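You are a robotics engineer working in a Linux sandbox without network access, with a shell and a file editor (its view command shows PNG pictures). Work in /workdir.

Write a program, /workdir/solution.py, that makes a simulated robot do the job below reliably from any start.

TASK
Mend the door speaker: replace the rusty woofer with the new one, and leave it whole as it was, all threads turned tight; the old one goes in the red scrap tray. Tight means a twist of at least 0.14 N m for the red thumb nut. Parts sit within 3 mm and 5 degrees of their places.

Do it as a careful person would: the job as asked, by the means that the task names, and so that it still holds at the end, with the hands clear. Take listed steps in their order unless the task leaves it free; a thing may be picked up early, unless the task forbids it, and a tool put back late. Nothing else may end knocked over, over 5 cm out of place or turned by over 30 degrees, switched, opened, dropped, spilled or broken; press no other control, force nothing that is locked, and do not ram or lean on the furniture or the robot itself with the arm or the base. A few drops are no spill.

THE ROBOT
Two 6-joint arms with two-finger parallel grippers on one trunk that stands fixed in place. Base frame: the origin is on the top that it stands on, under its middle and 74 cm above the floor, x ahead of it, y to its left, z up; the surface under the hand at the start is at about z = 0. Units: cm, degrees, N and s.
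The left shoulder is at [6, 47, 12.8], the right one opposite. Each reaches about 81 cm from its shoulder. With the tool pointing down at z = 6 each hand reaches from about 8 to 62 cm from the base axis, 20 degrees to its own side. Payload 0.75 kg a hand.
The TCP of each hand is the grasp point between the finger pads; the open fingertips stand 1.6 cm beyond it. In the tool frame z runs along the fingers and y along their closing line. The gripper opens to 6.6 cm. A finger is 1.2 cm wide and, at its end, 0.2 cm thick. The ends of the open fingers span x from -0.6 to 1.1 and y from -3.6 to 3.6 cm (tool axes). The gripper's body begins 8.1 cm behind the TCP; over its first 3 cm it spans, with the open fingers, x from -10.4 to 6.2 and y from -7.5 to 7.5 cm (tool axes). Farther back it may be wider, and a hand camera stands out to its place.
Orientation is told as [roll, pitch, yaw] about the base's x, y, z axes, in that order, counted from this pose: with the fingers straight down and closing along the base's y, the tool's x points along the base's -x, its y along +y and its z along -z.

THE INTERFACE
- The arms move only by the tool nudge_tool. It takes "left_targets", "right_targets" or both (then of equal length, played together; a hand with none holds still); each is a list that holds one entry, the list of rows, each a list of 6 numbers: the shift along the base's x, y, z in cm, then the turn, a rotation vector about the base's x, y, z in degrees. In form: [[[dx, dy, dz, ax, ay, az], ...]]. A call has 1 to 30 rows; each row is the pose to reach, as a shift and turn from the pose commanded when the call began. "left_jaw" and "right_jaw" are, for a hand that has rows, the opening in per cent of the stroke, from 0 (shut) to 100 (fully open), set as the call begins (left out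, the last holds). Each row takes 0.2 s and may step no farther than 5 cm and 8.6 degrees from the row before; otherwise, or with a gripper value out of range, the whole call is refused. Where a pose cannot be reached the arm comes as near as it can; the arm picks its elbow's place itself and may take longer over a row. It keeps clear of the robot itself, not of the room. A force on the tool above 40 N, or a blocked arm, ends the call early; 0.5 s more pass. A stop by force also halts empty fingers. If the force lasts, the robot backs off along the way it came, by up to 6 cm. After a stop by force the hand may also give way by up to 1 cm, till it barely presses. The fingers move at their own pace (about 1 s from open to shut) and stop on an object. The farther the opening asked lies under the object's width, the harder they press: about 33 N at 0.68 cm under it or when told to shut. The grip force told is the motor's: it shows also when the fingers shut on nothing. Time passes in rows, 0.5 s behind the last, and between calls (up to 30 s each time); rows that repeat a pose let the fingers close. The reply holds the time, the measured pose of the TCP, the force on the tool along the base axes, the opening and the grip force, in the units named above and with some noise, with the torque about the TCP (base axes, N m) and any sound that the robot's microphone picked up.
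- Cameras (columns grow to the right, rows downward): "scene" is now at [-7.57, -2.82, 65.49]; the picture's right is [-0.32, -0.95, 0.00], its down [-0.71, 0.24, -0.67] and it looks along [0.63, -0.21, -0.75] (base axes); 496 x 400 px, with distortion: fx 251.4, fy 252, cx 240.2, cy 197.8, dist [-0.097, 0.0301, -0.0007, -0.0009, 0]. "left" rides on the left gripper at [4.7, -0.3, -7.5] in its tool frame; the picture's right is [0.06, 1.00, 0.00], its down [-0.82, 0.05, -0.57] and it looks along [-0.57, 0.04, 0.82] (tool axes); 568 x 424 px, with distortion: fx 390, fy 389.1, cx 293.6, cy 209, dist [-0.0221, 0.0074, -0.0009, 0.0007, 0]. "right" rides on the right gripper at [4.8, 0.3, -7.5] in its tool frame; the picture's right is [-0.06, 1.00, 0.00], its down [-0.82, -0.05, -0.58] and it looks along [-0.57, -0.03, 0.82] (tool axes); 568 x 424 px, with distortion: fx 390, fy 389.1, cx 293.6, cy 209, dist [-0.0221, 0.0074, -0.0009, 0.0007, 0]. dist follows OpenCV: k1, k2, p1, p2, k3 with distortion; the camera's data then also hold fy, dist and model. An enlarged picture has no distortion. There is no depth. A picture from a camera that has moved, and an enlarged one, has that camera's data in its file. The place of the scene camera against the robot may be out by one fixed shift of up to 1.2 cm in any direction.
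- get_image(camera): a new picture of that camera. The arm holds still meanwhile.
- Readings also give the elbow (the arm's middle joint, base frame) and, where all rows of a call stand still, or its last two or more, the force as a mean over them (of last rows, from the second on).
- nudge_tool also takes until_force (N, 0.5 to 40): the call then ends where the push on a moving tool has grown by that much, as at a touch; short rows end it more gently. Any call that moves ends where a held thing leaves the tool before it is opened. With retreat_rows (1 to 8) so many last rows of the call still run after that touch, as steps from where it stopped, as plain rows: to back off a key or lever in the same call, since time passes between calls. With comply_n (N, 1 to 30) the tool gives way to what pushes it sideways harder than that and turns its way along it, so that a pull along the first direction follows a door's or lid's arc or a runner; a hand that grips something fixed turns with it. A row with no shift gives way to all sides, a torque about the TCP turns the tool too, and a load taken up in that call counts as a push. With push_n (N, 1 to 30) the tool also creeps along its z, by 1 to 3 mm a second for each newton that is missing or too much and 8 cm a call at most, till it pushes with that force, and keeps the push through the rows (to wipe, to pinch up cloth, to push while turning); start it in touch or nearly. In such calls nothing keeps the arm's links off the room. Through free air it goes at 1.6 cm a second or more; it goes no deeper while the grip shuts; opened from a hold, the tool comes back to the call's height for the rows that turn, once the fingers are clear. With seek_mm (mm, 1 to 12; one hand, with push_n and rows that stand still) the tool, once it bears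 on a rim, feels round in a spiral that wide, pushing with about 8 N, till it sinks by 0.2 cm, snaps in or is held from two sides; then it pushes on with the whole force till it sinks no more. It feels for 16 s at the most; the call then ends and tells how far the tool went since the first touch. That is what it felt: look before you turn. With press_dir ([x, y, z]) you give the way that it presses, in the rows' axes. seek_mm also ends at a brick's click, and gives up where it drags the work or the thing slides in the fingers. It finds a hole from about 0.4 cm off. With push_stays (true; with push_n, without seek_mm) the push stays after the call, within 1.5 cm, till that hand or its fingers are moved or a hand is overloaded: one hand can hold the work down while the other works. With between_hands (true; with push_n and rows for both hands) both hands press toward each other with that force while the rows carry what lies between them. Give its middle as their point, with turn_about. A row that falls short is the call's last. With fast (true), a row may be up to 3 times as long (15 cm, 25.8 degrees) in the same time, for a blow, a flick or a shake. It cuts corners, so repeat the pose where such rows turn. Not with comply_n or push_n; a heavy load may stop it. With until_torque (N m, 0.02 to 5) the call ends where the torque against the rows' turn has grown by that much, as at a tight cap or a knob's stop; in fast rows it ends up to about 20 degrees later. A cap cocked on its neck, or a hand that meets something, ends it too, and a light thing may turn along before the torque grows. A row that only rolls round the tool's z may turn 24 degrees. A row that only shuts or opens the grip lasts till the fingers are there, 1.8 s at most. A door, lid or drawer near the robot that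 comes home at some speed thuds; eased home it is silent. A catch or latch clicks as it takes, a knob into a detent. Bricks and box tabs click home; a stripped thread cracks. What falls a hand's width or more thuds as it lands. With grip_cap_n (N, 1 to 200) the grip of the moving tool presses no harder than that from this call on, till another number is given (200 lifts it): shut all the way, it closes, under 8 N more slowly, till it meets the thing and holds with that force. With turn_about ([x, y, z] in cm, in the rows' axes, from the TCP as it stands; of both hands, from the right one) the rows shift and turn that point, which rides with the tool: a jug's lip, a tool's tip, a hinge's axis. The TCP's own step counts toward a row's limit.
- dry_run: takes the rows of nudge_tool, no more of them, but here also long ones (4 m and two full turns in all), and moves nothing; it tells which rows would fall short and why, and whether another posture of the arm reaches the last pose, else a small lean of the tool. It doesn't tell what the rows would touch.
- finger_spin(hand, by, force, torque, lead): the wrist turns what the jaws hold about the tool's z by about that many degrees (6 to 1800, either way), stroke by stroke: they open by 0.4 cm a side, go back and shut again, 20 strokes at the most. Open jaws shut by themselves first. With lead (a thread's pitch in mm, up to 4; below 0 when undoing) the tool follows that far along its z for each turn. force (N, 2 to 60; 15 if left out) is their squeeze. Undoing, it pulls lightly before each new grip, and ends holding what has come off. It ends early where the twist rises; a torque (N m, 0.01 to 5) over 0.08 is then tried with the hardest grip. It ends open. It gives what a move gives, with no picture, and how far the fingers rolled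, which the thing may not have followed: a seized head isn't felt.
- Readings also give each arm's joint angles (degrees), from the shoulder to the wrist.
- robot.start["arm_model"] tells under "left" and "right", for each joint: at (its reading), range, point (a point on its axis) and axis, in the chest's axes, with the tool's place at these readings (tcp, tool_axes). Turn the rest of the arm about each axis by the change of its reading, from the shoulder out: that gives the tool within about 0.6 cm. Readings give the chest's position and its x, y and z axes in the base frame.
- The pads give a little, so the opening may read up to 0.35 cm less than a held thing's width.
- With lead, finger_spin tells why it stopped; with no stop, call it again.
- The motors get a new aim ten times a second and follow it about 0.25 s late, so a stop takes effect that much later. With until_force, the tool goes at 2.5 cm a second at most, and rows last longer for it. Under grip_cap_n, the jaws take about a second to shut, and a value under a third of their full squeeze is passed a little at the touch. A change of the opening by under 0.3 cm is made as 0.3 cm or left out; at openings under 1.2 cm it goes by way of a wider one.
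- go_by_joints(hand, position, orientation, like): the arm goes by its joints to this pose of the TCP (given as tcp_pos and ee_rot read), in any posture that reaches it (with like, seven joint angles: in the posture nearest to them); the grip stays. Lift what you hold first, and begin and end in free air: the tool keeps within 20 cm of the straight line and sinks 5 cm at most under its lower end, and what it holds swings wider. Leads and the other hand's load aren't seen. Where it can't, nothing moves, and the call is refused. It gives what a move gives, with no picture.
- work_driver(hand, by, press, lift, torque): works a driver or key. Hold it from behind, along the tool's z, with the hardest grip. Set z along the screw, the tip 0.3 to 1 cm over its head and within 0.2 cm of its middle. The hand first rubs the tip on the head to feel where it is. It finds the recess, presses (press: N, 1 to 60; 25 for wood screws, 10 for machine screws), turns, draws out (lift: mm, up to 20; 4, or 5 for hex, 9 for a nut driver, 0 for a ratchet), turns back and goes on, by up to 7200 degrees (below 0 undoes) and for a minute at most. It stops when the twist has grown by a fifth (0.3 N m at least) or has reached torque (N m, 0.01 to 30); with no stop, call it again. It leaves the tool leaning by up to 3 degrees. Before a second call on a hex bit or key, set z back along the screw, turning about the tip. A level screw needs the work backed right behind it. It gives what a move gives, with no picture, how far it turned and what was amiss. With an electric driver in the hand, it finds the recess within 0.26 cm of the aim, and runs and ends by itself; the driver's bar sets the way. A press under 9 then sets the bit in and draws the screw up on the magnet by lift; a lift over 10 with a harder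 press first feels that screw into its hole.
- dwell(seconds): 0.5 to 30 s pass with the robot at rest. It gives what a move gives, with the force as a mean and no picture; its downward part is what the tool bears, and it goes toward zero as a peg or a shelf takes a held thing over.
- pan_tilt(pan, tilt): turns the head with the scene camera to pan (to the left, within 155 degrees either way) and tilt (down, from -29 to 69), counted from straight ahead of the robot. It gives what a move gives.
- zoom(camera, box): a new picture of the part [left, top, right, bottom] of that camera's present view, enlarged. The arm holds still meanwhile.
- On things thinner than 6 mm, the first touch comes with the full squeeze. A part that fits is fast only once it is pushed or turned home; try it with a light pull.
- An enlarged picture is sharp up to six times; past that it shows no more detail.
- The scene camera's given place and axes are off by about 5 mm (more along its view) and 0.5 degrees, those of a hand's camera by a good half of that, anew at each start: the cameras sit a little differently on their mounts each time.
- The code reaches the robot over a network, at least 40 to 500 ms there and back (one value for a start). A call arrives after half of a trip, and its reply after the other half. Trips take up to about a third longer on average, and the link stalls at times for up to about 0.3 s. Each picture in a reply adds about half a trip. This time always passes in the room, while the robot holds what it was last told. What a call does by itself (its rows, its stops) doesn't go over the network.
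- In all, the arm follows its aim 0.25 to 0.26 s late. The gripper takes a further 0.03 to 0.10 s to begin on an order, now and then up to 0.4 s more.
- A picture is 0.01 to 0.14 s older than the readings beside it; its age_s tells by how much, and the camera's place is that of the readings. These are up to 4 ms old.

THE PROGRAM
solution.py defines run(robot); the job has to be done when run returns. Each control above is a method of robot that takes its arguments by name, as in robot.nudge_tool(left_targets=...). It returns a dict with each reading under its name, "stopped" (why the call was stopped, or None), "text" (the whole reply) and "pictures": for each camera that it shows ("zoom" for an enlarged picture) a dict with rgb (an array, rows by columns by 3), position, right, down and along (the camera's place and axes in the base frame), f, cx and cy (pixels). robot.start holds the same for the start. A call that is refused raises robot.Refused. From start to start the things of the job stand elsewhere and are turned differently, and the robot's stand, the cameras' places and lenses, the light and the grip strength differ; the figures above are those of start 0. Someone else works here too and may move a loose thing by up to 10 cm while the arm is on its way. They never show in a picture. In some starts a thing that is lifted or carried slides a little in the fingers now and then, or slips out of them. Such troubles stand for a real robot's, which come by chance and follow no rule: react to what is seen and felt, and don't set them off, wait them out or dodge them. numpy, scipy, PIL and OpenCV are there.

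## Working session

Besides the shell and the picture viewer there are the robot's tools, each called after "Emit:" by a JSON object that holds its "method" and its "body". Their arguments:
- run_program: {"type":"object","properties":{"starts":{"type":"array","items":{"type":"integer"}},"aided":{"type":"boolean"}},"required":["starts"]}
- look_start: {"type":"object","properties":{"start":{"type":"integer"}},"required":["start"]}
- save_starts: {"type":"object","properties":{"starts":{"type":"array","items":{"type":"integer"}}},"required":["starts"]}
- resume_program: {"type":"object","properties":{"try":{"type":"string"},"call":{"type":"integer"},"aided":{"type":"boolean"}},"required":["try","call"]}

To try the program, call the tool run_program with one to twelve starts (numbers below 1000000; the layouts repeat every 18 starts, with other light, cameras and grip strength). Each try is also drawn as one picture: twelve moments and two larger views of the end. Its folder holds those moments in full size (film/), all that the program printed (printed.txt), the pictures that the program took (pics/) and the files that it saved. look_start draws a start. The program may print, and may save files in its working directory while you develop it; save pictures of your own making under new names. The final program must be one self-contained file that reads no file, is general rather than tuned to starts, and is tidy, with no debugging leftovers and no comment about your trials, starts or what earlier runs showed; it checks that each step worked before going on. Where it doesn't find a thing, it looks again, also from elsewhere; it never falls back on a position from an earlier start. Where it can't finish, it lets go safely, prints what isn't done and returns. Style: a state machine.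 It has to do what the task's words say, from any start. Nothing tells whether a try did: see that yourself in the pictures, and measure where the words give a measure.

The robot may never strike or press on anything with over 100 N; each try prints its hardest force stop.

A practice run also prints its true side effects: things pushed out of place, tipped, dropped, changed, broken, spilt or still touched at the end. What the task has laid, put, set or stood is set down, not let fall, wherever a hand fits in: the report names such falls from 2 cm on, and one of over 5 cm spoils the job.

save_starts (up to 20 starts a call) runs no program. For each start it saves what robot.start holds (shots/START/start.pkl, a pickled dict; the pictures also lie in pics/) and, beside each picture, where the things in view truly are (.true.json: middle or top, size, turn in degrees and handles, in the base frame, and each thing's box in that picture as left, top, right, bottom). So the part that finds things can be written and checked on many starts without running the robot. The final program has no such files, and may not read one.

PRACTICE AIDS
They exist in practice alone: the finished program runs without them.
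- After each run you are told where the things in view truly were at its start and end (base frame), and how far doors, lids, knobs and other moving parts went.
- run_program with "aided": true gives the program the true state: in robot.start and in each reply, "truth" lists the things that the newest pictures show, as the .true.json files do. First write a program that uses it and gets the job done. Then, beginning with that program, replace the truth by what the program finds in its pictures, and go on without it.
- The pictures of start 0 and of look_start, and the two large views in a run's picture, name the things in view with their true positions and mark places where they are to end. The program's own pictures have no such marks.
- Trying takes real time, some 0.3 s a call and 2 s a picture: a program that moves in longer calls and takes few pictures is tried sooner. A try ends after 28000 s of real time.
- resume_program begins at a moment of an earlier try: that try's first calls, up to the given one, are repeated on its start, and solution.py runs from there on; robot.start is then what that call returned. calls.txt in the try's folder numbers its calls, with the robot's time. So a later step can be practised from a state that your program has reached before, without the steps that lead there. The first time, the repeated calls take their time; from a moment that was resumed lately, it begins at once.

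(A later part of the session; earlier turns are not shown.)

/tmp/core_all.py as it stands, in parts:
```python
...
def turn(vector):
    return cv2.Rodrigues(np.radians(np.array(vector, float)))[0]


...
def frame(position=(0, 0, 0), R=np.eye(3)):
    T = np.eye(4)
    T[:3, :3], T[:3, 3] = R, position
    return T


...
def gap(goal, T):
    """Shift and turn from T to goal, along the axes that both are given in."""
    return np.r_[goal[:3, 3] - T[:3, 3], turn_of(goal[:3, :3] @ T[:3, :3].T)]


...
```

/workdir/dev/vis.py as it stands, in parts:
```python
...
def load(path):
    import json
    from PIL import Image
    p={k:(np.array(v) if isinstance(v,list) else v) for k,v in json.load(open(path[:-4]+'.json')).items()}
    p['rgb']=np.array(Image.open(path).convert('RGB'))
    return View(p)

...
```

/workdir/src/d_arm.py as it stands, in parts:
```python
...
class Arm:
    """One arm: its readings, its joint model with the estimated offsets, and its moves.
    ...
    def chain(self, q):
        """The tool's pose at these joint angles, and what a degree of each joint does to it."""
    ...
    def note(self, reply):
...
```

```bash
cd /workdir && cat dev/build.py dev/dbg.py dev/wrap.py dev/x2.py dev/ed.py dev/core.py dev/ov.py; ls runs; ls runs/012_start0
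```

```text
#!/usr/bin/env python3
# build.py [experiment.py [snapshot glob]] -> solution.py
import sys,glob,base64,zlib
s=''.join(open(f).read() for f in sorted(glob.glob('/workdir/src/*.py')))
if len(sys.argv)>1:
    snap=''
    if len(sys.argv)>2:
        f=sorted(glob.glob('/workdir/runs/'+sys.argv[2]))[0]; print(f); snap=base64.b64encode(zlib.compress(open(f,'rb').read())).decode()
    s+=open('/workdir/dev/dbg.py').read()+open('/workdir/dev/wrap.py').read()+f'SNAP={snap!r}\n'+open(sys.argv[1]).read()
compile(s,'s','exec'); open('/workdir/solution.py','w').write(s)
# appended to the core in development: drawing
def overlay(view,mine,others,scale=1.5):
    pts,n,st=view.edges(mine,others)
    im=cv2.resize(view.rgb.astype(np.uint8),None,fx=scale,fy=scale,interpolation=cv2.INTER_CUBIC)
    return mark(im,view,pts,n,st,scale)
def mark(im,view,pts,n,st,scale):
    if len(pts):
        off,good=view.seek(pts,n,st,3); ok=((good>0)&(abs(off)<1.2)).any(1)
        for p,o in zip(view.pixel(pts),ok): cv2.circle(im,tuple(np.round(((p+0.5)*scale-0.5)*16).astype(int)),12,(0,255,0) if o else (0,200,255),-1,cv2.LINE_AA,4)
    return im
def overlay_all(b,view,names,scale=1.5):
    im=cv2.resize(view.rgb.astype(np.uint8),None,fx=scale,fy=scale,interpolation=cv2.INTER_CUBIC)
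    for n in names: mark(im,view,*view.edges(*b.parts(view,n)),scale)
    return im
def sheet(ims,cols,w=760,path='/tmp/m.png'):
    from PIL import Image
    h=int(w*424/568); ims=[cv2.resize(i,(w,h),interpolation=cv2.INTER_AREA) for i in ims]
    ims+=[ims[0]*0]*(-len(ims)%cols)
    Image.fromarray(np.vstack([np.hstack(ims[i:i+cols]) for i in range(0,len(ims),cols)])).save(path)
np.set_printoptions(precision=2,suppress=True,linewidth=200)

# ================= development wrapper =================
import pickle, base64, zlib, time, traceback, os
def P(*a): print(*a,file=open('out.txt','a'))
class Tap:
    def __init__(s,robot,n=0): s.r=robot; s.start=robot.start; s.Refused=robot.Refused; s.n=n; s.log=[]; s.truth=None; s.t=robot.start.get('time_s')
    def __getattr__(s,name):
        def f(**k):
            try: r=getattr(s.r,name)(**k)
            except Exception as e: P('REFUSED',name,e); raise
            s.n+=1; s.t=r.get('time_s',s.t); s.log.append((s.n,name,k,{a:b for a,b in r.items() if a!='pictures'}))
            if r.get('truth'): s.truth=r['truth']
            if name not in('get_image','zoom'):
                h=k.get('hand') or ('left' if 'left_targets' in k else 'right'); rows=k.get(h+'_targets')
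                o={a:b for a,b in k.items() if 'targets' not in a}
                if rows: o={'rows':len(rows[0]),'to':np.round(rows[0][-1],2).tolist(),**o}
                P(f' {s.n} t{s.t} {name[:6]} {h[0]}',o,'p',r[h+'_tcp_pos'],r[h+'_ee_rot'],'F',r[h+'_wrist_force'],'Tz',r[h+'_wrist_torque'][2],'w',r[h+'_grip_width'],r[h+'_finger_force'],r['stopped'] or '')
                extra=[l for l in r['text'].split('\n') if l and not l.startswith(('left_','right_','time_s','chest','head pan'))]
                if extra and (name!='nudge_tool' or len(k)>2 or r['stopped'] or 'sound' in r['text']): P('     >',' | '.join(extra)[:700])
            return r
        return f
VIEWS=[]; TAP=[None]
_see=Belief.see; _fit=View.fit; _pic=Belief.picture; FITS=[]
def fit_(s,*a): f=_fit(s,*a); FITS.append(f); return f
def flush(b):
    if VIEWS and VIEWS[-1]['im'] is not None:
        v=VIEWS[-1]; os.makedirs('ov',exist_ok=True); cv2.imwrite(f"ov/{v['n']:03d}_{v['cam']}.jpg",v['im'][...,::-1],[1,88]); v['im']=None
def pic_(s,camera,*a,**k):
    flush(s); v=_pic(s,camera,*a,**k)
    VIEWS.append(dict(n=TAP[0].n,cam=camera,png=cv2.imencode('.png',v.rgb.astype(np.uint8))[1],told=v.told,aim=v.aim,focal=v.focal,centre=v.centre,dist=v.distortion,seen=[],
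        arms={h:(a.q.copy(),a.read.copy(),a.width) for h,a in s.arms.items()},truth=TAP[0].truth,
        im=cv2.resize(v.rgb.astype(np.uint8),None,fx=1.5,fy=1.5,interpolation=cv2.INTER_CUBIC)))
    return v
def see_(s,view,name,*a,**k):
    del FITS[:]; ok=_see(s,view,name,*a,**k); T=s.pose(name); v=VIEWS[-1]
    mine,others=s.parts(view,name)
    if v['im'] is not None: mark(v['im'],view,*view.edges(mine,others),1.5)
    v['seen'].append((name,ok,{n:inv(s.pose(view.camera)@view.aim)@s.pose(n) for n in s.known()+[a.hand for a in s.arms.values()]},s.family(name) if name in SHAPES else []))
    rel=s.rest[name]; rel=gap(rel,DOWN) if s.parent[name] and 'hand' in s.parent[name] else gap(rel,np.eye(4))
    P(f'   see {TAP[0].n} {view.camera} {name}: {"ok" if ok else "NO"}',' '.join(f'{f.hits}/{f.seen} d{f.change}' for f in FITS),'->',s.parent[name] or '',rel)
    return ok
View.fit=fit_; Belief.see=see_; Belief.picture=pic_
def snap(job,tag):
    t=job.robot; objs=[job,job.left,job.right,job.world]; p=job.__dict__.pop('pose')
    for o in objs: o.robot=None
    d=[{k:v for k,v in o.__dict__.items() if k not in('left','right','world','arms','joints')} for o in objs]
    os.makedirs('snap',exist_ok=True); pickle.dump((t.n,tag,d),open(f'snap/{t.n:03d}_{tag}.pkl','wb'))
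    for o in objs: o.robot=t
    job.pose=p; P(f'=== {tag} call {t.n} t {t.t} offsets',job.right.offsets,job.left.offsets)
def restore(tap):
    n,tag,d=pickle.loads(zlib.decompress(base64.b64decode(SNAP))); tap.n=n
    objs=[object.__new__(c) for c in (Job,Arm,Arm,Belief)]
    for o,e in zip(objs,d): o.__dict__.update(e); o.robot=tap
    job,job.left,job.right,job.world=objs; w=job.world
    w.arms={'left':job.left,'right':job.right}; w.joints={h+' joints':a for h,a in w.arms.items()}; job.pose=w.pose
    return job,tag
def run(robot):
    tap=TAP[0]=Tap(robot); t0=time.time(); job=None
    try:
        job,state=restore(tap) if SNAP else (Job(tap),'survey')
        experiment(job,state)
    except Exception: P(traceback.format_exc()); print(traceback.format_exc()[-600:])
    finally:
        if job: flush(job.world); snap(job,'end')
        pickle.dump(tap.log,open('log.pkl','wb')); pickle.dump(VIEWS,open('views.pkl','wb')); P('real',time.time()-t0,'cpu',time.process_time())
def states(job,state,until=None):
    while state and state!=until:
        snap(job,state); state=getattr(job,state)()
    return state
def tell(job,tag):
    t={a['name']:a for a in job.robot.truth or []}
    P('TRUTH',tag,[(n[-8:],a['centre'],a['yaw'],a.get('tilt')) for n,a in t.items() if 'centre' in a and 'yaw' in a and 'board' not in n])
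def experiment(job,state):
    states(job,state,'pull'); snap(job,'pull'); w=job.world; r=job.right; l=job.left
    P('LEFT',gap(inv(job.ledge())@l.tool(),np.eye(4)),'RIGHT',gap(inv(job.pose('cover'))@r.tool(),DOWN))
    w.picture('scene','baffle',20); tell(job,'before')
    z0=r.tool()[2,3]
    for i in range(8):
        r.nudge([[0,0,0.5,0,0,0],[0,0,1,0,0,0],[0,0,1,0,0,0]]); P('UP',r.tool()[2,3]-z0,r.force)
        w.picture('scene','baffle',20); tell(job,i)
        if r.tool()[2,3]-z0>4: break
    l.call('dwell',seconds=0.5); P('LEFT',gap(inv(job.ledge())@l.tool(),np.eye(4)))
def sub(p,*pairs):
    p='/workdir/src/'+[f for f in sorted(__import__('os').listdir('/workdir/src')) if f.startswith(p)][0]; s=open(p).read()
    for a,b in zip(pairs[::2],pairs[1::2]):
        if '…' in a:
            x,y=a.split('…'); i=s.index(x); j=s.index(y,i+len(x)); s=s[:i]+b+s[j:]
        else:
            assert s.count(a)==1,(p,a,s.count(a)); s=s.replace(a,b)
    open(p,'w').write(s)
import glob
exec(compile(''.join(open(f).read() for f in sorted(glob.glob('/workdir/src/*.py')))+open('/workdir/dev/dbg.py').read(),'/tmp/core_all.py','exec'))
open('/tmp/core_all.py','w').write(''.join(open(f).read() for f in sorted(glob.glob('/workdir/src/*.py')))+open('/workdir/dev/dbg.py').read())
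#!/usr/bin/env python3
# ov.py RUNGLOB cols width ids... -> /tmp/m.png   (ids: n, a-b)
import sys,glob,numpy as np,cv2
cols,w=int(sys.argv[2]),int(sys.argv[3]); ims=[]
for run in sorted(glob.glob('/workdir/runs/'+sys.argv[1])):
    for f in sorted(glob.glob(run+'/ov/*.jpg'),key=lambda f:int(f.split('/')[-1].split('_')[0])):
        n=int(f.split('/')[-1].split('_')[0])
        if any(int(a.split('-')[0])<=n<=int(a.split('-')[-1]) for a in sys.argv[4:]):
            im=cv2.resize(cv2.imread(f),(w,w*424//568),interpolation=cv2.INTER_AREA); cv2.putText(im,run.split('/')[-1][4:]+' '+f.split('/')[-1][:-4],(3,14),0,0.5,(0,255,255)); ims.append(im)
print(len(ims)); ims+=[ims[0]*0]*(-len(ims)%cols)
cv2.imwrite('/tmp/m.png',np.vstack([np.hstack(ims[i:i+cols]) for i in range(0,len(ims),cols)]))
002_start0
003_start0
004_start0
005_start0
006_start0
007_start0
008_start0
009_start0
009_start1
009_start7
010_start0
011_start0
011_start7
012_start0
012_start1
012_start7
calls.txt
film
film.png
log.pkl
out.txt
ov
pics
printed.txt
snap
solution.py
views.pkl
```

```bash
cd /workdir && cat runs/012_start0/out.txt | cut -c1-260 | sed -n 60,140p; cat runs/012_start0/printed.txt | head -30
```

```text
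 45 t70.4 nudge_ r {'rows': 3, 'to': [0.0, 0.0, 1.0, 0.0, 0.0, 0.0]} p [33.55, -13.53, 12.11] [2.6, -2.0, -83.8] F [-2.2, -3.6, -8.1] Tz -0.13 w 1.34 33.2 
UP 0.573446624411492 [-2.2 -3.6 -8.1]
TRUTH 1 [('w woofer', [35.9, 11.7, 3.6], -9.0, 0), ('sh cover', [33.6, -15.2, 8.6], -91.0, 0), ('r baffle', [33.6, -15.2, 3.5], -91.0, 0), ('rap tray', [37.8, -39.1, 2.6], -90.0, 0), (' leaflet', [63.2, -11.2, 13.3], -90.0, 0)]
 48 t71.9 nudge_ r {'rows': 3, 'to': [0.0, 0.0, 1.0, 0.0, 0.0, 0.0]} p [33.67, -13.49, 12.89] [2.4, -2.2, -83.4] F [-1.3, -1.2, -7.8] Tz 0.02 w 1.34 33.0 
UP 1.359776317654033 [-1.3 -1.2 -7.8]
TRUTH 2 [('w woofer', [35.9, 11.7, 3.6], -9.0, 0), ('sh cover', [33.7, -15.2, 9.4], -91.0, 1), ('r baffle', [33.6, -15.2, 3.5], -91.0, 0), ('rap tray', [37.8, -39.1, 2.6], -90.0, 0), (' leaflet', [63.2, -11.2, 13.3], -90.0, 0)]
 51 t73.4 nudge_ r {'rows': 3, 'to': [0.0, 0.0, 1.0, 0.0, 0.0, 0.0]} p [33.66, -13.46, 13.69] [2.1, -2.5, -83.4] F [-0.7, 0.6, -8.1] Tz 0.02 w 1.34 32.9 
UP 2.1680912756508235 [-0.7  0.6 -8.1]
TRUTH 3 [('w woofer', [35.9, 11.7, 3.6], -9.0, 0), ('sh cover', [33.6, -15.2, 10.2], -91.0, 1), ('y woofer', [33.6, -15.2, 6.7], -91.0, 0), ('r baffle', [33.6, -15.2, 3.5], -91.0, 0), ('rap tray', [37.8, -39.1, 2.6], -90.0, 0), (' leaflet', [63.2, -11.2, 13.3]
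 54 t74.9 nudge_ r {'rows': 3, 'to': [0.0, 0.0, 1.0, 0.0, 0.0, 0.0]} p [33.77, -13.3, 14.74] [2.1, -2.5, -83.2] F [-0.5, 0.9, -8.3] Tz -0.02 w 1.34 32.4 
UP 3.2203142924612216 [-0.5  0.9 -8.3]
TRUTH 4 [('w woofer', [35.9, 11.7, 3.6], -9.0, 0), ('sh cover', [33.7, -15.1, 11.3], -90.0, 1), ('y woofer', [33.6, -15.2, 6.7], -91.0, 0), ('r baffle', [33.6, -15.2, 3.5], -91.0, 0), (' leaflet', [63.2, -11.2, 13.3], -90.0, 0), ('rap tray', [37.8, -39.1, 2.6]
 57 t76.4 nudge_ r {'rows': 3, 'to': [0.0, 0.0, 1.0, 0.0, 0.0, 0.0]} p [33.77, -13.3, 15.51] [2.1, -2.6, -83.3] F [0.0, 0.4, -8.1] Tz -0.02 w 1.34 32.8 
UP 3.991598440912611 [ 0.   0.4 -8.1]
TRUTH 5 [('w woofer', [35.9, 11.7, 3.6], -9.0, 0), ('sh cover', [33.7, -15.1, 12.0], -90.0, 1), ('y woofer', [33.6, -15.2, 6.7], -91.0, 0), ('r baffle', [33.6, -15.2, 3.5], -91.0, 0), (' leaflet', [63.2, -11.2, 13.3], -90.0, 0), ('rap tray', [37.8, -39.1, 2.6]
 60 t77.9 nudge_ r {'rows': 3, 'to': [0.0, 0.0, 1.0, 0.0, 0.0, 0.0]} p [33.78, -13.29, 16.47] [2.1, -2.6, -83.3] F [0.2, 1.9, -7.0] Tz -0.02 w 1.34 32.7 
UP 4.952577345140369 [ 0.2  1.9 -7. ]
TRUTH 6 [('w woofer', [35.9, 11.7, 3.6], -9.0, 0), ('sh cover', [33.7, -15.1, 13.0], -90.0, 1), ('y woofer', [33.6, -15.2, 6.7], -91.0, 0), ('r baffle', [33.6, -15.2, 3.5], -91.0, 0), (' leaflet', [63.2, -11.2, 13.3], -90.0, 0), ('rap tray', [37.8, -39.1, 2.6]
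 63 t79.3 dwell r {'seconds': 0.5} p [33.79, -13.28, 16.56] [2.1, -2.5, -83.3] F [0.7, 2.1, -7.4] Tz 0.02 w 1.34 32.5 
LEFT [ 0.77 -0.78  0.11  2.73  4.13 -0.14]
=== end call 63 t 79.3 offsets [-2.16 -0.33 -0.14  2.83  2.8   4.55] [-0.53  0.08 -0.32  2.06  0.34 -3.63]
real 93.21300196647644 cpu 13.702186123
```

View /workdir/runs/012_start0/film.png

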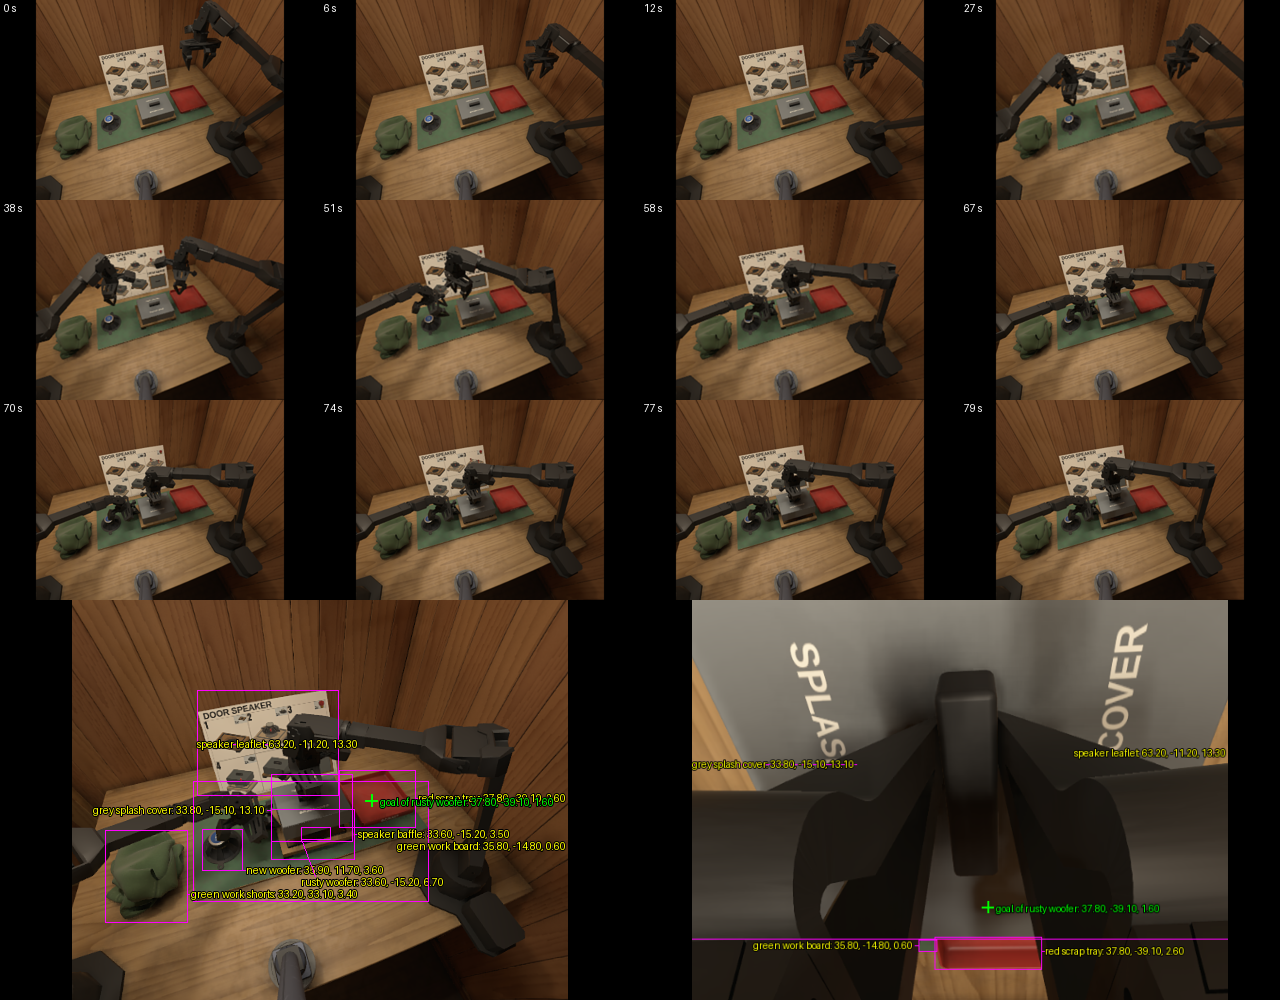

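```bash
cd /workdir && for s in 0 1 7; do echo start $s; sed -n '/=== uncover/,/TRUTH before/p' runs/012_start$s/out.txt | cut -c1-230; done
```

```text
start 0
=== uncover call 27 t 44.3 offsets [-2.26 -0.4  -0.05  2.86  2.74  4.52] [-0.6   0.4  -0.92  2.06  0.57 -3.78]
 28 t51.2 nudge_ l {'rows': 30, 'to': [-1.32, -3.39, -7.69, -2.84, -38.14, -167.1], 'left_jaw': 99.99999999999999} p [33.69, 0.83, 12.14] [3.1, 25.4, 92.3] F [9.9, -13.1, 0.0] Tz -0.14 w 6.6 0.1 
 29 t52.7 nudge_ l {'rows': 4, 'to': [-0.22, -2.82, -5.75, -1.5, -1.22, 0.72]} p [33.69, -1.94, 8.47] [0.4, 28.9, 92.2] F [1.7, -2.0, 4.6] Tz -0.13 w 6.6 0.0 
   see 30 left baffle: ok 182/186 d[ 0.15  0.13  0.08  0.19 -0.16 -0.06] ->  [ 33.55 -15.2    1.2   -0.01  -0.04 -90.5 ]
 31 t55.1 nudge_ l {'rows': 8, 'to': [0.04, -1.6, -1.82, -0.69, -0.32, -0.53], 'left_jaw': 0.0} p [33.47, -3.04, 6.05] [0.7, 28.4, 91.8] F [-8.0, 11.1, 0.5] Tz -0.12 w 0.0 23.5 
 32 t56.1 nudge_ l {'rows': 2, 'to': [0.01, -0.44, 0.52, -1.33, -0.8, -0.02]} p [33.59, -3.53, 6.28] [0.0, 29.8, 91.5] F [2.6, -1.5, 1.8] Tz -0.16 w 0.0 23.7 
 33 t58.3 nudge_ r {'rows': 8, 'to': [0.66, -5.94, -5.77, 4.01, -3.24, -22.5], 'right_jaw': 60.6060606060606} p [33.26, -12.35, 15.44] [3.7, -0.6, -80.6] F [7.4, 11.7, 1.9] Tz 0.02 w 4.0 0.0 
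   see 34 right baffle: ok 86/106 d[ 0.07 -0.    0.02  0.04  0.02 -0.02] 87/105 d[ 0.09 -0.01  0.01  0.03  0.   -0.32] ->  [ 33.54 -15.2    1.2   -0.01  -0.04 -90.51]
 35 t60.7 nudge_ r {'rows': 7, 'to': [0.5, -0.58, -5.27, -1.59, 1.27, -2.44]} p [33.61, -13.12, 11.77] [3.9, -0.5, -82.7] F [-0.3, 1.5, 4.1] Tz 0.04 w 4.0 0.2 
 36 t62.3 nudge_ l {'rows': 5, 'to': [-0.07, -0.58, -1.58, 1.14, 0.35, -0.04]} p [33.43, -3.79, 5.44] [0.1, 29.1, 91.5] F [-14.1, 24.7, 5.4] Tz 0.1 w 0.0 23.5 
 37 t65.5 nudge_ l {'rows': 13, 'to': [0.0, 0.0, 0.0, 0.0, 0.0, 0.0], 'push_n': 20, 'push_stays': True, 'press_dir': [0, 0, -1]} p [34.79, -4.46, 5.54] [-2.3, 32.3, 91.2] F [-0.6, 13.2, 22.4] Tz -0.1 w 0.0 23.7 
     > left joints allow a turn about the tool's z of: [300.0, -40.0]
   see 38 right baffle: ok 59/90 d[ 0.05  0.05  0.07 -0.07 -0.04 -0.04] 78/90 d[ 0.18  0.06  0.   -0.05  0.06 -0.48] ->  [ 33.6  -15.38   1.2   -0.01  -0.04 -90.98]
 39 t67.3 nudge_ r {'rows': 2, 'to': [0.0, 0.0, 0.0, 0.0, 0.0, 0.0], 'right_jaw': 0.0} p [33.75, -13.23, 11.57] [4.1, -0.6, -83.3] F [-0.8, -1.8, 3.8] Tz 0.05 w 1.34 33.3 
=== pull call 39 t 67.3 offsets [-2.16 -0.33 -0.14  2.83  2.8   4.55] [-0.53  0.08 -0.32  2.06  0.34 -3.63]
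LEFT [ 0.26 -1.17 -0.2   2.72  3.14 -0.21] RIGHT [-1.01  0.09  7.52  0.56 -0.32  0.14]
TRUTH before [('w woofer', [35.9, 11.7, 3.6], -9.0, 0), ('sh cover', [33.8, -14.9, 8.1], -90.0, 0), ('r baffle', [33.8, -14.9, 3.5], -90.0, 0), ('rap tray', [37.8, -39.1, 2.6], -90.0, 0), (' leaflet', [63.2, -11.2, 13.3], -90.0, 0
start 1
=== uncover call 27 t 49.0 offsets [ 0.01 -0.18  0.42 -1.47 -0.89  1.72] [-0.13  0.35 -0.8   2.43 -2.4   0.83]
 28 t55.9 nudge_ l {'rows': 30, 'to': [-2.47, -2.0, -9.04, -4.6, -33.03, -169.65], 'left_jaw': 99.99999999999999} p [28.84, 1.9, 11.94] [1.7, 23.6, 87.6] F [6.9, -11.7, -0.6] Tz -0.07 w 6.61 0.0 
 29 t57.4 nudge_ l {'rows': 4, 'to': [0.04, -3.31, -5.42, -1.63, -0.94, 0.21]} p [29.09, -0.91, 7.89] [-0.5, 26.1, 86.9] F [-4.4, 7.4, 1.3] Tz -0.12 w 6.61 0.0 
   see 30 left baffle: ok 173/173 d[ 0.27  0.01  0.13 -0.25 -0.28  0.03] ->  [ 29.14 -15.31   1.2   -0.02  -0.01 -90.26]
 31 t60.0 nudge_ l {'rows': 8, 'to': [-0.31, -1.77, -1.92, -0.52, 0.33, -0.03], 'left_jaw': 0.0} p [28.54, -2.71, 5.9] [-0.2, 26.7, 87.2] F [-4.2, 9.6, 1.4] Tz -0.07 w 0.0 25.3 
 32 t61.0 nudge_ l {'rows': 2, 'to': [0.29, -0.17, 0.43, -0.97, -0.79, 0.05]} p [28.7, -2.98, 6.02] [-0.9, 27.5, 86.7] F [-0.6, 1.4, 0.8] Tz -0.11 w 0.0 25.9 
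 33 t62.1 nudge_ l {'rows': 2, 'to': [0.08, 0.14, 0.15, 0.12, 0.01, 0.13]} p [28.7, -2.98, 6.02] [-0.9, 27.5, 86.7] F [-0.8, -0.9, 0.2] Tz -0.01 w 0.0 25.7 
 34 t63.1 nudge_ l {'rows': 2, 'to': [0.09, 0.13, 0.08, 0.15, 0.02, 0.11]} p [28.82, -2.93, 6.02] [-0.9, 27.4, 86.9] F [1.4, -4.0, 0.9] Tz -0.03 w 0.0 25.7 
 35 t65.2 nudge_ r {'rows': 7, 'to': [1.26, -5.76, -5.78, 2.31, -2.83, -25.83], 'right_jaw': 60.6060606060606} p [28.99, -13.91, 16.46] [-0.6, 0.2, -87.0] F [7.2, 10.2, 3.3] Tz 0.01 w 3.99 0.2 
   see 36 right baffle: ok 94/112 d[-0.06 -0.03 -0.04 -0.05  0.01  0.01] 95/112 d[-0.07 -0.02 -0.03 -0.03  0.    0.19] ->  [ 29.16 -15.31   1.2   -0.02  -0.01 -90.24]
 37 t67.8 nudge_ r {'rows': 8, 'to': [-0.15, -0.06, -5.73, -2.0, 2.33, -1.93]} p [28.98, -14.18, 11.89] [-1.6, -0.1, -88.7] F [3.3, 4.4, 15.4] Tz 0.16 w 4.03 1.4 
 38 t68.8 nudge_ r {'rows': 2, 'to': [-0.18, 0.16, 1.36, 2.0, -1.18, -0.24]} p [28.94, -14.19, 11.89] [-1.4, 0.5, -89.2] F [7.2, 7.8, 0.7] Tz 0.08 w 3.99 0.0 
 39 t69.8 nudge_ r {'rows': 2, 'to': [-0.13, 0.15, -0.05, -0.48, 0.32, 0.23]} p [28.73, -14.04, 11.91] [-1.3, 0.4, -89.3] F [1.6, 0.8, -2.5] Tz -0.01 w 3.99 0.0 
 40 t70.9 nudge_ r {'rows': 2, 'to': [-0.01, -0.07, -0.05, -0.39, 0.47, 0.29]} p [28.44, -14.28, 11.95] [-2.1, -0.1, -88.8] F [-3.8, -4.8, -4.0] Tz 0.0 w 3.99 0.1 
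 41 t72.0 nudge_ r {'rows': 2, 'to': [0.26, 0.14, 0.03, 0.29, -0.48, -0.26]} p [28.56, -14.23, 12.03] [-1.8, -0.1, -89.1] F [-2.4, -4.7, -3.2] Tz 0.02 w 3.99 0.0 
 42 t73.0 nudge_ r {'rows': 2, 'to': [0.05, 0.1, -0.12, 0.36, 0.02, 0.09]} p [28.65, -14.12, 12.1] [-1.7, 0.2, -89.2] F [-3.9, -4.4, -1.9] Tz 0.0 w 3.99 0.1 
 43 t74.6 nudge_ l {'rows': 5, 'to': [-0.12, -0.71, -1.83, 0.77, 0.62, -0.4]} p [28.79, -3.08, 5.12] [-0.3, 26.7, 87.2] F [-10.1, 23.5, 6.1] Tz 0.08 w 0.0 25.3 
 44 t77.8 nudge_ l {'rows': 13, 'to': [0.0, 0.0, 0.0, 0.0, 0.0, 0.0], 'push_n': 20, 'push_stays': True, 'press_dir': [0, 0, -1]} p [30.0, -3.84, 5.2] [-2.4, 29.8, 87.0] F [0.6, 12.4, 22.3] Tz -0.07 w 0.0 25.8 
     > left joints allow a turn about the tool's z of: [310.0, -40.0]
   see 45 right baffle: ok 81/94 d[ 0.04  0.02  0.03 -0.06  0.06 -0.01] 81/94 d[ 0.05  0.02  0.02 -0.06  0.05  0.02] ->  [ 29.16 -15.3    1.2   -0.02  -0.01 -90.25]
 46 t79.6 nudge_ r {'rows': 2, 'to': [0.0, 0.0, 0.0, 0.0, 0.0, 0.0], 'right_jaw': 0.0} p [28.81, -14.01, 12.16] [-1.4, 0.6, -89.2] F [-0.4, -1.2, 1.2] Tz 0.06 w 1.33 32.8 
=== pull call 46 t 79.6 offsets [ 0.08 -0.11  0.34 -1.51 -0.87  1.8 ] [-0.15 -0.03 -0.06  2.32 -2.73  0.74]
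LEFT [ 0.45 -1.27 -0.11  2.08  2.84 -0.24] RIGHT [-1.14  0.08  7.75  0.18  0.26 -0.22]
TRUTH before [('w woofer', [32.2, 9.3, 3.6], -44.0, 0), ('sh cover', [28.8, -14.9, 8.1], -90.0, 0), ('r baffle', [28.8, -14.9, 3.5], -90.0, 0), (' leaflet', [57.2, -8.3, 13.3], -89.0, 0), ('rap tray', [32.8, -39.1, 2.6], -90.0, 0)
start 7
=== uncover call 27 t 52.8 offsets [-0.39 -0.37  0.12 -1.43  1.05  0.67] [-0.25  0.08 -0.34  2.35 -0.38 -2.5 ]
 28 t60.1 nudge_ l {'rows': 30, 'to': [-2.58, -2.15, -8.42, -2.75, -36.25, -166.81], 'left_jaw': 99.99999999999999} p [33.82, 6.25, 12.31] [2.5, 25.1, 91.3] F [9.0, -9.7, 1.0] Tz -0.18 w 6.59 0.1 
 29 t61.9 nudge_ l {'rows': 5, 'to': [-0.17, -3.01, -5.81, -1.28, -0.72, 0.71]} p [33.82, 3.51, 8.33] [0.5, 27.7, 91.8] F [0.3, -0.1, 4.1] Tz -0.14 w 6.59 0.0 
   see 30 left baffle: ok 179/182 d[ 0.14 -0.1   0.1  -0.29 -0.23  0.03] ->  [ 33.79 -10.21   1.2   -0.01  -0.01 -89.94]
 31 t64.7 nudge_ l {'rows': 8, 'to': [-0.11, -1.75, -1.74, -0.84, -0.26, -0.72], 'left_jaw': 0.0} p [33.48, 2.03, 6.19] [0.4, 28.0, 91.0] F [-6.0, 8.6, 1.2] Tz -0.14 w 0.0 22.7 
 32 t65.9 nudge_ l {'rows': 2, 'to': [-0.07, -0.1, 0.13, -0.7, -0.57, 0.24]} p [33.68, 1.59, 6.38] [-0.4, 29.1, 90.7] F [2.9, -1.1, 2.9] Tz -0.15 w 0.0 23.1 
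 33 t67.1 nudge_ l {'rows': 2, 'to': [-0.1, 0.17, 0.04, 0.31, 0.22, 0.08]} p [33.61, 1.68, 6.24] [-0.3, 28.9, 90.8] F [3.7, -2.9, 1.4] Tz -0.03 w 0.0 23.2 
 34 t69.8 nudge_ r {'rows': 10, 'to': [3.35, -6.21, -5.37, 3.27, -3.16, -14.98], 'right_jaw': 60.6060606060606} p [34.78, -8.86, 15.43] [-0.2, 1.5, -89.2] F [7.7, 12.6, 2.6] Tz 0.02 w 4.0 0.0 
   see 35 right baffle: ok 95/105 d[ 0.08 -0.01  0.05 -0.01 -0.01  0.01] ->  [ 33.76 -10.21   1.2   -0.01  -0.01 -89.99]
 36 t72.5 nudge_ r {'rows': 7, 'to': [-1.16, 0.54, -5.31, -1.73, 1.72, 0.12]} p [33.72, -8.71, 11.92] [-0.2, 1.4, -89.5] F [1.4, 2.3, 3.8] Tz 0.02 w 4.0 0.0 
 37 t73.7 nudge_ r {'rows': 2, 'to': [-0.31, 0.18, 0.36, 0.51, 0.05, 0.5]} p [33.46, -8.52, 11.93] [-0.5, 1.5, -89.2] F [1.1, 0.8, 1.6] Tz -0.02 w 4.0 0.1 
 38 t74.8 nudge_ r {'rows': 2, 'to': [-0.05, 0.04, 0.22, 0.24, -0.09, 0.1]} p [33.27, -8.52, 11.9] [-0.6, 1.3, -89.0] F [-2.3, -3.4, -2.0] Tz -0.02 w 4.0 0.0 
 39 t76.0 nudge_ r {'rows': 2, 'to': [0.12, 0.03, 0.12, 0.42, -0.17, -0.09]} p [33.26, -8.5, 11.91] [-0.7, 1.4, -89.0] F [-2.8, -3.1, -1.1] Tz -0.02 w 4.0 0.1 
 40 t77.1 nudge_ r {'rows': 2, 'to': [0.13, -0.0, 0.08, 0.21, -0.23, -0.14]} p [33.39, -8.32, 11.95] [-0.4, 1.9, -89.1] F [0.2, 0.4, -0.1] Tz -0.01 w 4.0 0.0 
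 41 t78.3 nudge_ r {'rows': 2, 'to': [-0.03, -0.25, -0.18, -0.47, 0.12, 0.03]} p [33.44, -8.51, 11.8] [-0.6, 1.7, -89.1] F [4.1, 7.5, 2.8] Tz -0.06 w 4.0 0.1 
 42 t80.1 nudge_ l {'rows': 5, 'to': [0.13, -0.81, -1.51, 0.4, 0.63, 0.09]} p [33.58, 1.31, 5.47] [0.4, 28.5, 91.2] F [-10.6, 18.0, 9.1] Tz -0.11 w 0.0 23.1 
 43 t83.4 nudge_ l {'rows': 13, 'to': [0.0, 0.0, 0.0, 0.0, 0.0, 0.0], 'push_n': 20, 'push_stays': True, 'press_dir': [0, 0, -1]} p [34.87, 0.8, 5.46] [-1.8, 31.2, 91.3] F [1.4, 12.1, 24.6] Tz -0.11 w 0.0 23.3 
     > left joints allow a turn about the tool's z of: [300.0, -50.0]
   see 44 right baffle: ok 73/90 d[ 0.07  0.02  0.03 -0.01  0.05 -0.04] 78/90 d[ 0.11  0.02  0.01 -0.02  0.03 -0.28] ->  [ 33.77 -10.2    1.2   -0.01  -0.02 -90.  ]
 45 t85.6 nudge_ r {'rows': 2, 'to': [0.0, 0.0, 0.0, 0.0, 0.0, 0.0], 'right_jaw': 0.0} p [33.55, -8.72, 11.77] [-0.5, 1.5, -89.2] F [-1.6, -3.1, 0.3] Tz -0.03 w 1.33 32.8 
=== pull call 45 t 85.6 offsets [-0.27 -0.21 -0.08 -1.46  1.14  0.92] [-0.32 -0.01 -0.14  2.27 -0.48 -2.74]
LEFT [ 0.41 -1.3  -0.13  2.36  2.65 -0.36] RIGHT [-0.81  0.14  7.64  0.11 -0.   -0.07]
TRUTH before [('w woofer', [36.5, 17.8, 3.6], 114.0, 0), ('sh cover', [33.8, -9.8, 8.1], -90.0, 0), ('r baffle', [33.8, -9.8, 3.5], -90.0, 0), (' leaflet', [61.9, -7.2, 13.3], -91.0, 0), ('rap tray', [37.8, -34.1, 2.6], -90.0, 0)]
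```

```bash
cd /workdir && ls runs/012_start0/pics | tail -30; ls runs/012_start0/film; cat dev/mont.py
```

```text
049_zoom.json
049_zoom.png
051_scene.json
051_scene.png
052_zoom.json
052_zoom.png
054_scene.json
054_scene.png
055_zoom.json
055_zoom.png
057_scene.json
057_scene.png
058_zoom.json
058_zoom.png
060_scene.json
060_scene.png
061_zoom.json
061_zoom.png
063_scene.json
063_scene.png
064_zoom.json
064_zoom.png
066_scene.json
066_scene.png
067_zoom.json
067_zoom.png
069_scene.json
069_scene.png
070_zoom.json
070_zoom.png
00_0s.png
01_6s.png
02_12s.png
03_27s.png
04_38s.png
05_51s.png
06_58s.png
07_67s.png
08_70s.png
09_74s.png
10_77s.png
11_79s.png
#!/usr/bin/env python3
import sys,glob,numpy as np
from PIL import Image, ImageDraw
# usage: mont.py run cols scale id id ...
run=glob.glob(f'/workdir/runs/{sys.argv[1]}*')[0]; cols=int(sys.argv[2]); sc=float(sys.argv[3])
fs=[]
for a in sys.argv[4:]:
    if a=='all': fs+=sorted(glob.glob(run+'/pics/*.png'))
    elif '-' in a and a[0].isdigit():
        lo,hi=map(int,a.split('-'))
        for i in range(lo,hi+1): fs+=sorted(glob.glob(run+'/pics/%03d_*.png'%i))
    elif a.isdigit(): fs+=sorted(glob.glob(run+'/pics/%03d_*.png'%int(a)))
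    else: fs+=sorted(glob.glob(run+'/'+a))
W,H=int(568*sc),int(424*sc)
M=Image.new('RGB',(W*cols,H*((len(fs)+cols-1)//cols)))
for i,f in enumerate(fs):
    im=Image.open(f).convert('RGB'); k=min(W/im.width,H/im.height); im=im.resize((int(im.width*k),int(im.height*k)),Image.LANCZOS)
    ImageDraw.Draw(im).text((3,3),f.split('/')[-1],fill=(255,255,0))
    M.paste(im,((i%cols)*W,(i//cols)*H))
M.save('/tmp/m.png'); print(len(fs),M.size)
```

```bash
cd /workdir && cat > dev/k1.py <<'E'
import sys,pickle; sys.path.insert(0,'/workdir/dev')
from core import *
class R: pass
for run,st in (('012_start0',0),('012_start1',1),('012_start7',7)):
    r=R(); r.start=pickle.load(open(f'/workdir/shots/{st}/start.pkl','rb'))
    log=pickle.load(open(f'/workdir/runs/{run}/log.pkl','rb'))
    for side in ('left','right'):
        a=Arm(r,side); cmd=a.read.copy(); L=[];Tq=[]
        for n,name,k,rep in log:
            if side+'_targets' in k:
                if 'push_n' in k: break
                row=np.array(k[side+'_targets'][0][-1]); cmd=frame(cmd[:3,3]+row[:3],turn(row[3:])@cmd[:3,:3])
                a.note(rep); T,J=a.chain(a.q); lead=solve(J,gap(cmd,a.read))
                Jm=J.copy(); Jm[:3]*=np.degrees(1)/100
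                tau=Jm.T@np.r_[rep[side+'_wrist_force'],rep[side+'_wrist_torque']]
                L.append(lead);Tq.append(tau)
        L=np.array(L);Tq=np.array(Tq)
        out=[]
        for j in range(6):
            p=np.polyfit(L[:,j],-Tq[:,j],1); out.append(f'K{p[0]:.2f} b{p[1]:.2f} res{np.std(-Tq[:,j]-np.polyval(p,L[:,j])):.2f} max{np.abs(Tq[:,j]).max():.2f}')
        print(run,side,len(L),' | '.join(out))
E
python3 dev/k1.py; ls shots | head -30
```

```text
012_start0 left 10 K-0.53 b0.06 res0.51 max1.07 | K-0.10 b-0.42 res1.51 max2.67 | K3.93 b-4.82 res2.02 max6.14 | K0.06 b-0.01 res0.21 max0.47 | K-0.21 b-1.21 res2.50 max4.52 | K-0.02 b-0.00 res0.05 max0.09
012_start0 right 16 K0.15 b-0.12 res0.64 max2.22 | K0.08 b-1.38 res2.33 max5.04 | K0.27 b0.94 res2.14 max5.09 | K-0.03 b-0.00 res0.21 max0.60 | K-0.87 b0.97 res1.06 max4.40 | K-0.00 b-0.03 res0.17 max0.71
012_start1 left 12 K0.01 b-0.10 res0.29 max0.61 | K0.26 b0.11 res0.48 max1.57 | K0.35 b-0.91 res2.32 max5.53 | K0.04 b-0.04 res0.23 max0.61 | K0.37 b0.12 res1.68 max3.90 | K-0.01 b-0.03 res0.03 max0.08
012_start1 right 20 K0.15 b-0.13 res0.26 max0.76 | K0.10 b-1.02 res2.22 max5.80 | K0.26 b1.09 res2.63 max5.52 | K0.08 b-0.05 res0.12 max0.24 | K-0.87 b0.48 res1.24 max4.39 | K-0.00 b-0.00 res0.15 max0.61
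012_start7 left 11 K-0.28 b0.23 res0.39 max0.86 | K0.90 b0.09 res1.00 max3.11 | K-0.06 b-0.21 res2.83 max4.42 | K0.04 b-0.04 res0.20 max0.46 | K1.43 b1.72 res1.71 max3.58 | K-0.01 b0.01 res0.04 max0.08
012_start7 right 20 K2.42 b-0.80 res0.34 max4.37 | K0.34 b-1.34 res1.82 max4.88 | K0.42 b1.27 res1.99 max4.13 | K0.06 b-0.11 res0.25 max0.91 | K-1.45 b0.96 res0.95 max4.44 | K-0.00 b-0.03 res0.05 max0.23
0
1
10
11
12
13
14
15
16
17
2
3
4
5
6
7
8
9
```

```bash
cd /workdir && cat > dev/k1.py <<'E'
import sys,pickle; sys.path.insert(0,'/workdir/dev')
from core import *
class R: pass
for run,st,side in (('012_start1',1,'right'),('012_start1',1,'left')):
    r=R(); r.start=pickle.load(open(f'/workdir/shots/{st}/start.pkl','rb'))
    log=pickle.load(open(f'/workdir/runs/{run}/log.pkl','rb'))
    a=Arm(r,side); cmd=a.read.copy()
    for n,name,k,rep in log:
        if side+'_targets' in k:
            row=np.array(k[side+'_targets'][0][-1]); cmd=frame(cmd[:3,3]+row[:3],turn(row[3:])@cmd[:3,:3])
            q=a.q.copy(); a.note(rep); T,J=a.chain(a.q); lead=solve(J,gap(cmd,a.read))
            Jm=J.copy(); Jm[:3]*=np.degrees(1)/100
            tau=Jm.T@np.r_[rep[side+'_wrist_force'],rep[side+'_wrist_torque']]
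            print(n,'dq',(a.q-q).round(1),'lead',lead,'tau',-tau,rep[side+'_wrist_torque'])
E
python3 dev/k1.py
```

```text
2 dq [-23.4 -14.4  26.4   1.  -12.9 -23. ] lead [ 0.09 -0.55  0.7  -0.33 -0.81 -0.12] tau [-0.22  0.04  2.65 -0.16  1.09 -0.  ] [-0.14, 0.27, 0.0]
18 dq [-0.1 -0.3  0.5  0.1 -0.2 -0. ] lead [ 0.24 -0.21  0.24 -0.41 -0.56 -0.09] tau [-0.17 -0.19  0.99 -0.19  0.56 -0.01] [-0.01, 0.12, -0.01]
20 dq [ 0. -0. -0. -0.  0.  0.] lead [ 0.23 -0.19  0.25 -0.41 -0.59 -0.09] tau [ 0.16 -0.08 -0.6   0.14 -0.04  0.06] [0.1, -0.18, 0.06]
22 dq [ 61.8  21.8 -19.1  -1.2  -1.7  61.2] lead [-0.22  0.22 -0.42  0.31  0.09 -0.13] tau [-0.09 -0.92 -3.51 -0.04 -1.59  0.06] [0.26, -0.07, 0.06]
24 dq [-24.5 -11.2  16.6   3.1  -5.1 -85.9] lead [-0.13 -0.78  0.35 -0.19 -0.48 -0.46] tau [ 0.13  0.38  2.87  0.02  1.3  -0.06] [-0.2, 0.09, -0.05]
26 dq [ 10.4  34.1 -36.2  -0.7   3.9 135.4] lead [  0.55   9.59 -12.57   0.7    2.09  25.3 ] tau [-0.76  4.08 -4.64 -0.12 -4.39 -0.61] [2.14, -1.62, -0.69]
35 dq [ -4.9  -8.5  25.6  -1.5 -19.6  18.6] lead [ 0.74  5.22 -7.7   1.29 -0.03 26.94] tau [ 0.03  0.62  3.84 -0.06  2.24  0.01] [-0.17, 0.19, 0.01]
37 dq [-0.5  2.2  6.   0.7 -7.3  0.9] lead [ 1.31  7.01 -8.18  0.94  0.74 27.73] tau [-0.09  5.8   5.52 -0.19  0.62  0.15] [-0.23, 0.41, 0.16]
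38 dq [-0.1 -0.4  0.6  0.2 -0.8  0.4] lead [ 1.43  5.27 -8.41  1.34  1.02 27.46] tau [0.49 0.26 3.16 0.24 1.99 0.08] [-0.08, 0.08, 0.08]
39 dq [ 0.4  0.  -0.  -0.1  0.1  0.6] lead [ 1.31  5.78 -8.98  1.31  1.66 27.03] tau [ 0.36 -0.74 -0.01  0.2   0.57 -0.  ] [0.18, -0.17, -0.01]
40 dq [-0.  -0.1  0.1  0.4  0.9 -0.6] lead [ 1.19  6.16 -9.34  1.21  1.32 27.18] tau [-0.17 -1.34 -2.61 -0.01 -0.91  0.01] [0.23, -0.19, 0.0]
41 dq [ 0.   0.  -0.2 -0.2 -0.   0.4] lead [ 1.06  6.26 -9.4   1.29  0.95 26.95] tau [ 0.25 -1.59 -2.7   0.11 -1.31  0.01] [-0.19, 0.21, 0.02]
42 dq [-0.1  0.  -0.2  0.1 -0.1  0. ] lead [ 1.04  6.36 -9.15  1.41  0.65 26.71] tau [-0.29 -1.11 -2.54 -0.06 -1.47 -0.01] [-0.28, 0.14, 0.0]
46 dq [-0.1 -0.  -0.1 -0.  -0.4 -0.1] lead [ 1.2   6.38 -9.04  1.3   1.01 26.9 ] tau [ 0.08  0.57  0.09  0.03 -0.15  0.06] [0.11, -0.01, 0.06]
49 dq [-0.  -0.  -0.6  0.   1.4  0.3] lead [ 1.15  5.88 -9.67  1.42  1.37 26.56] tau [-0.1  -3.41 -3.79 -0.07 -0.74 -0.14] [0.18, -0.16, -0.15]
52 dq [-0.  -0.1 -1.8 -0.1  1.9 -0.1] lead [ 1.18  5.54 -9.3   1.5   1.27 26.7 ] tau [ 0.01 -2.53 -3.01  0.11 -0.6   0.01] [0.21, -0.21, 0.0]
55 dq [-0.  -0.  -1.8  0.   2.1 -0.1] lead [ 1.17  5.23 -9.    1.52  0.99 26.83] tau [-0.2  -2.48 -2.55  0.02 -0.29  0.04] [0.21, -0.21, 0.03]
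58 dq [ 0.1 -0.  -1.3 -0.   1.7  0.1] lead [ 1.01  4.95 -9.18  1.62  1.1  26.8 ] tau [ 0.21 -2.84 -2.01  0.22  0.29  0.07] [0.22, -0.2, 0.06]
61 dq [-0.1 -0.3 -1.4  0.1  1.8 -0. ] lead [ 1.06  5.05 -9.28  1.55  1.02 26.91] tau [ 0.29 -2.92 -2.23  0.19  0.18 -0.02] [0.21, -0.18, -0.03]
64 dq [ 0.  -0.1 -1.6 -0.   1.7 -0. ] lead [ 1.01  4.95 -9.34  1.55  1.19 27.02] tau [-0.01 -2.87 -2.4   0.08  0.04  0.05] [0.23, -0.18, 0.04]
1 dq [-52.4 -65.   72.6   1.7  -8.7 -51.7] lead [ 1.05 -1.31  2.47 -0.86 -1.51  0.62] tau [-0.05 -0.13  2.5  -0.04  1.69 -0.04] [0.06, -0.17, 0.05]
10 dq [-0.  -0.2  0.2  0.   0.1  0.1] lead [ 1.09 -1.13  2.25 -0.88 -1.57  0.55] tau [-0.19 -0.55  1.5  -0.23  1.   -0.08] [0.07, 0.21, 0.07]
12 dq [-0.  0. -0.  0.  0. -0.] lead [ 1.12 -1.14  2.29 -0.88 -1.61  0.58] tau [ 0.09  0.05 -0.6   0.1  -0.16 -0.01] [-0.02, -0.18, 0.02]
14 dq [ 53.1  51.5 -58.5  -0.2   9.  -22.3] lead [ 0.8  -0.65  2.24 -1.62 -2.11 -0.1 ] tau [-0.03 -0.8  -2.2  -0.03 -1.91  0.  ] [-0.01, 0.05, 0.0]
16 dq [ -3.6  10.9  -6.9  -3.4  -1.7 -29.6] lead [ 0.61 -2.43  5.7  -1.69 -4.55 -0.16] tau [-0.32  0.13 -1.13 -0.11 -1.61 -0.02] [0.22, 0.11, 0.03]
28 dq [ -3.  -18.3  54.1  20.  -57.2 176.8] lead [-0.62 -1.3   1.03  2.46 -1.68 -2.38] tau [ 0.37 -0.39  3.29 -0.32  2.29 -0.02] [0.12, 0.19, -0.07]
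29 dq [ 1.7  5.6  0.   1.3 -9.  -1.3] lead [-0.16  0.91  0.11  3.08 -1.73 -2.56] tau [-0.52  0.04 -2.33  0.19 -1.75  0.07] [0.22, 0.08, -0.12]
31 dq [ 1.5  3.7 -1.8  0.7 -2.5  0.7] lead [-0.46  1.14 -0.46  3.31 -1.19 -3.16] tau [ 0.01 -0.17 -2.9   0.23 -1.99 -0.02] [0.14, 0.18, -0.07]
32 dq [-0.   0.  -0.   0.3 -0.9 -0.7] lead [-0.58  0.71 -0.33  3.16 -1.16 -3.01] tau [-0.09  0.13 -0.38  0.09 -0.43  0.06] [0.19, 0.07, -0.11]
33 dq [-0.  0. -0. -0.  0.  0.] lead [-0.71  0.48 -0.28  2.98 -0.9  -2.82] tau [-0.61  0.12  0.17 -0.1   0.02  0.03] [0.05, -0.05, -0.01]
34 dq [-0.1  0.  -0.1 -0.2  0.1  0.2] lead [-0.73  0.31 -0.16  2.99 -0.77 -2.9 ] tau [-0.24  0.7   1.51 -0.26  0.69 -0.02] [0.03, 0.09, -0.03]
43 dq [ 0.1  1.3 -0.6 -0.   0.1  0.2] lead [-0.4   1.98 -1.12  3.36 -1.3  -3.36] tau [ 0.38  1.57 -5.53  0.61 -3.9  -0.01] [-0.13, -0.13, 0.08]
44 dq [-0.7  0.5  0.   1.8 -3.9 -2.3] lead [ 0.32  1.43 -1.15  1.69  2.69 -1.28] tau [ 3.21 11.56  4.65  0.09  0.04  0.03] [0.12, 0.07, -0.07]
```

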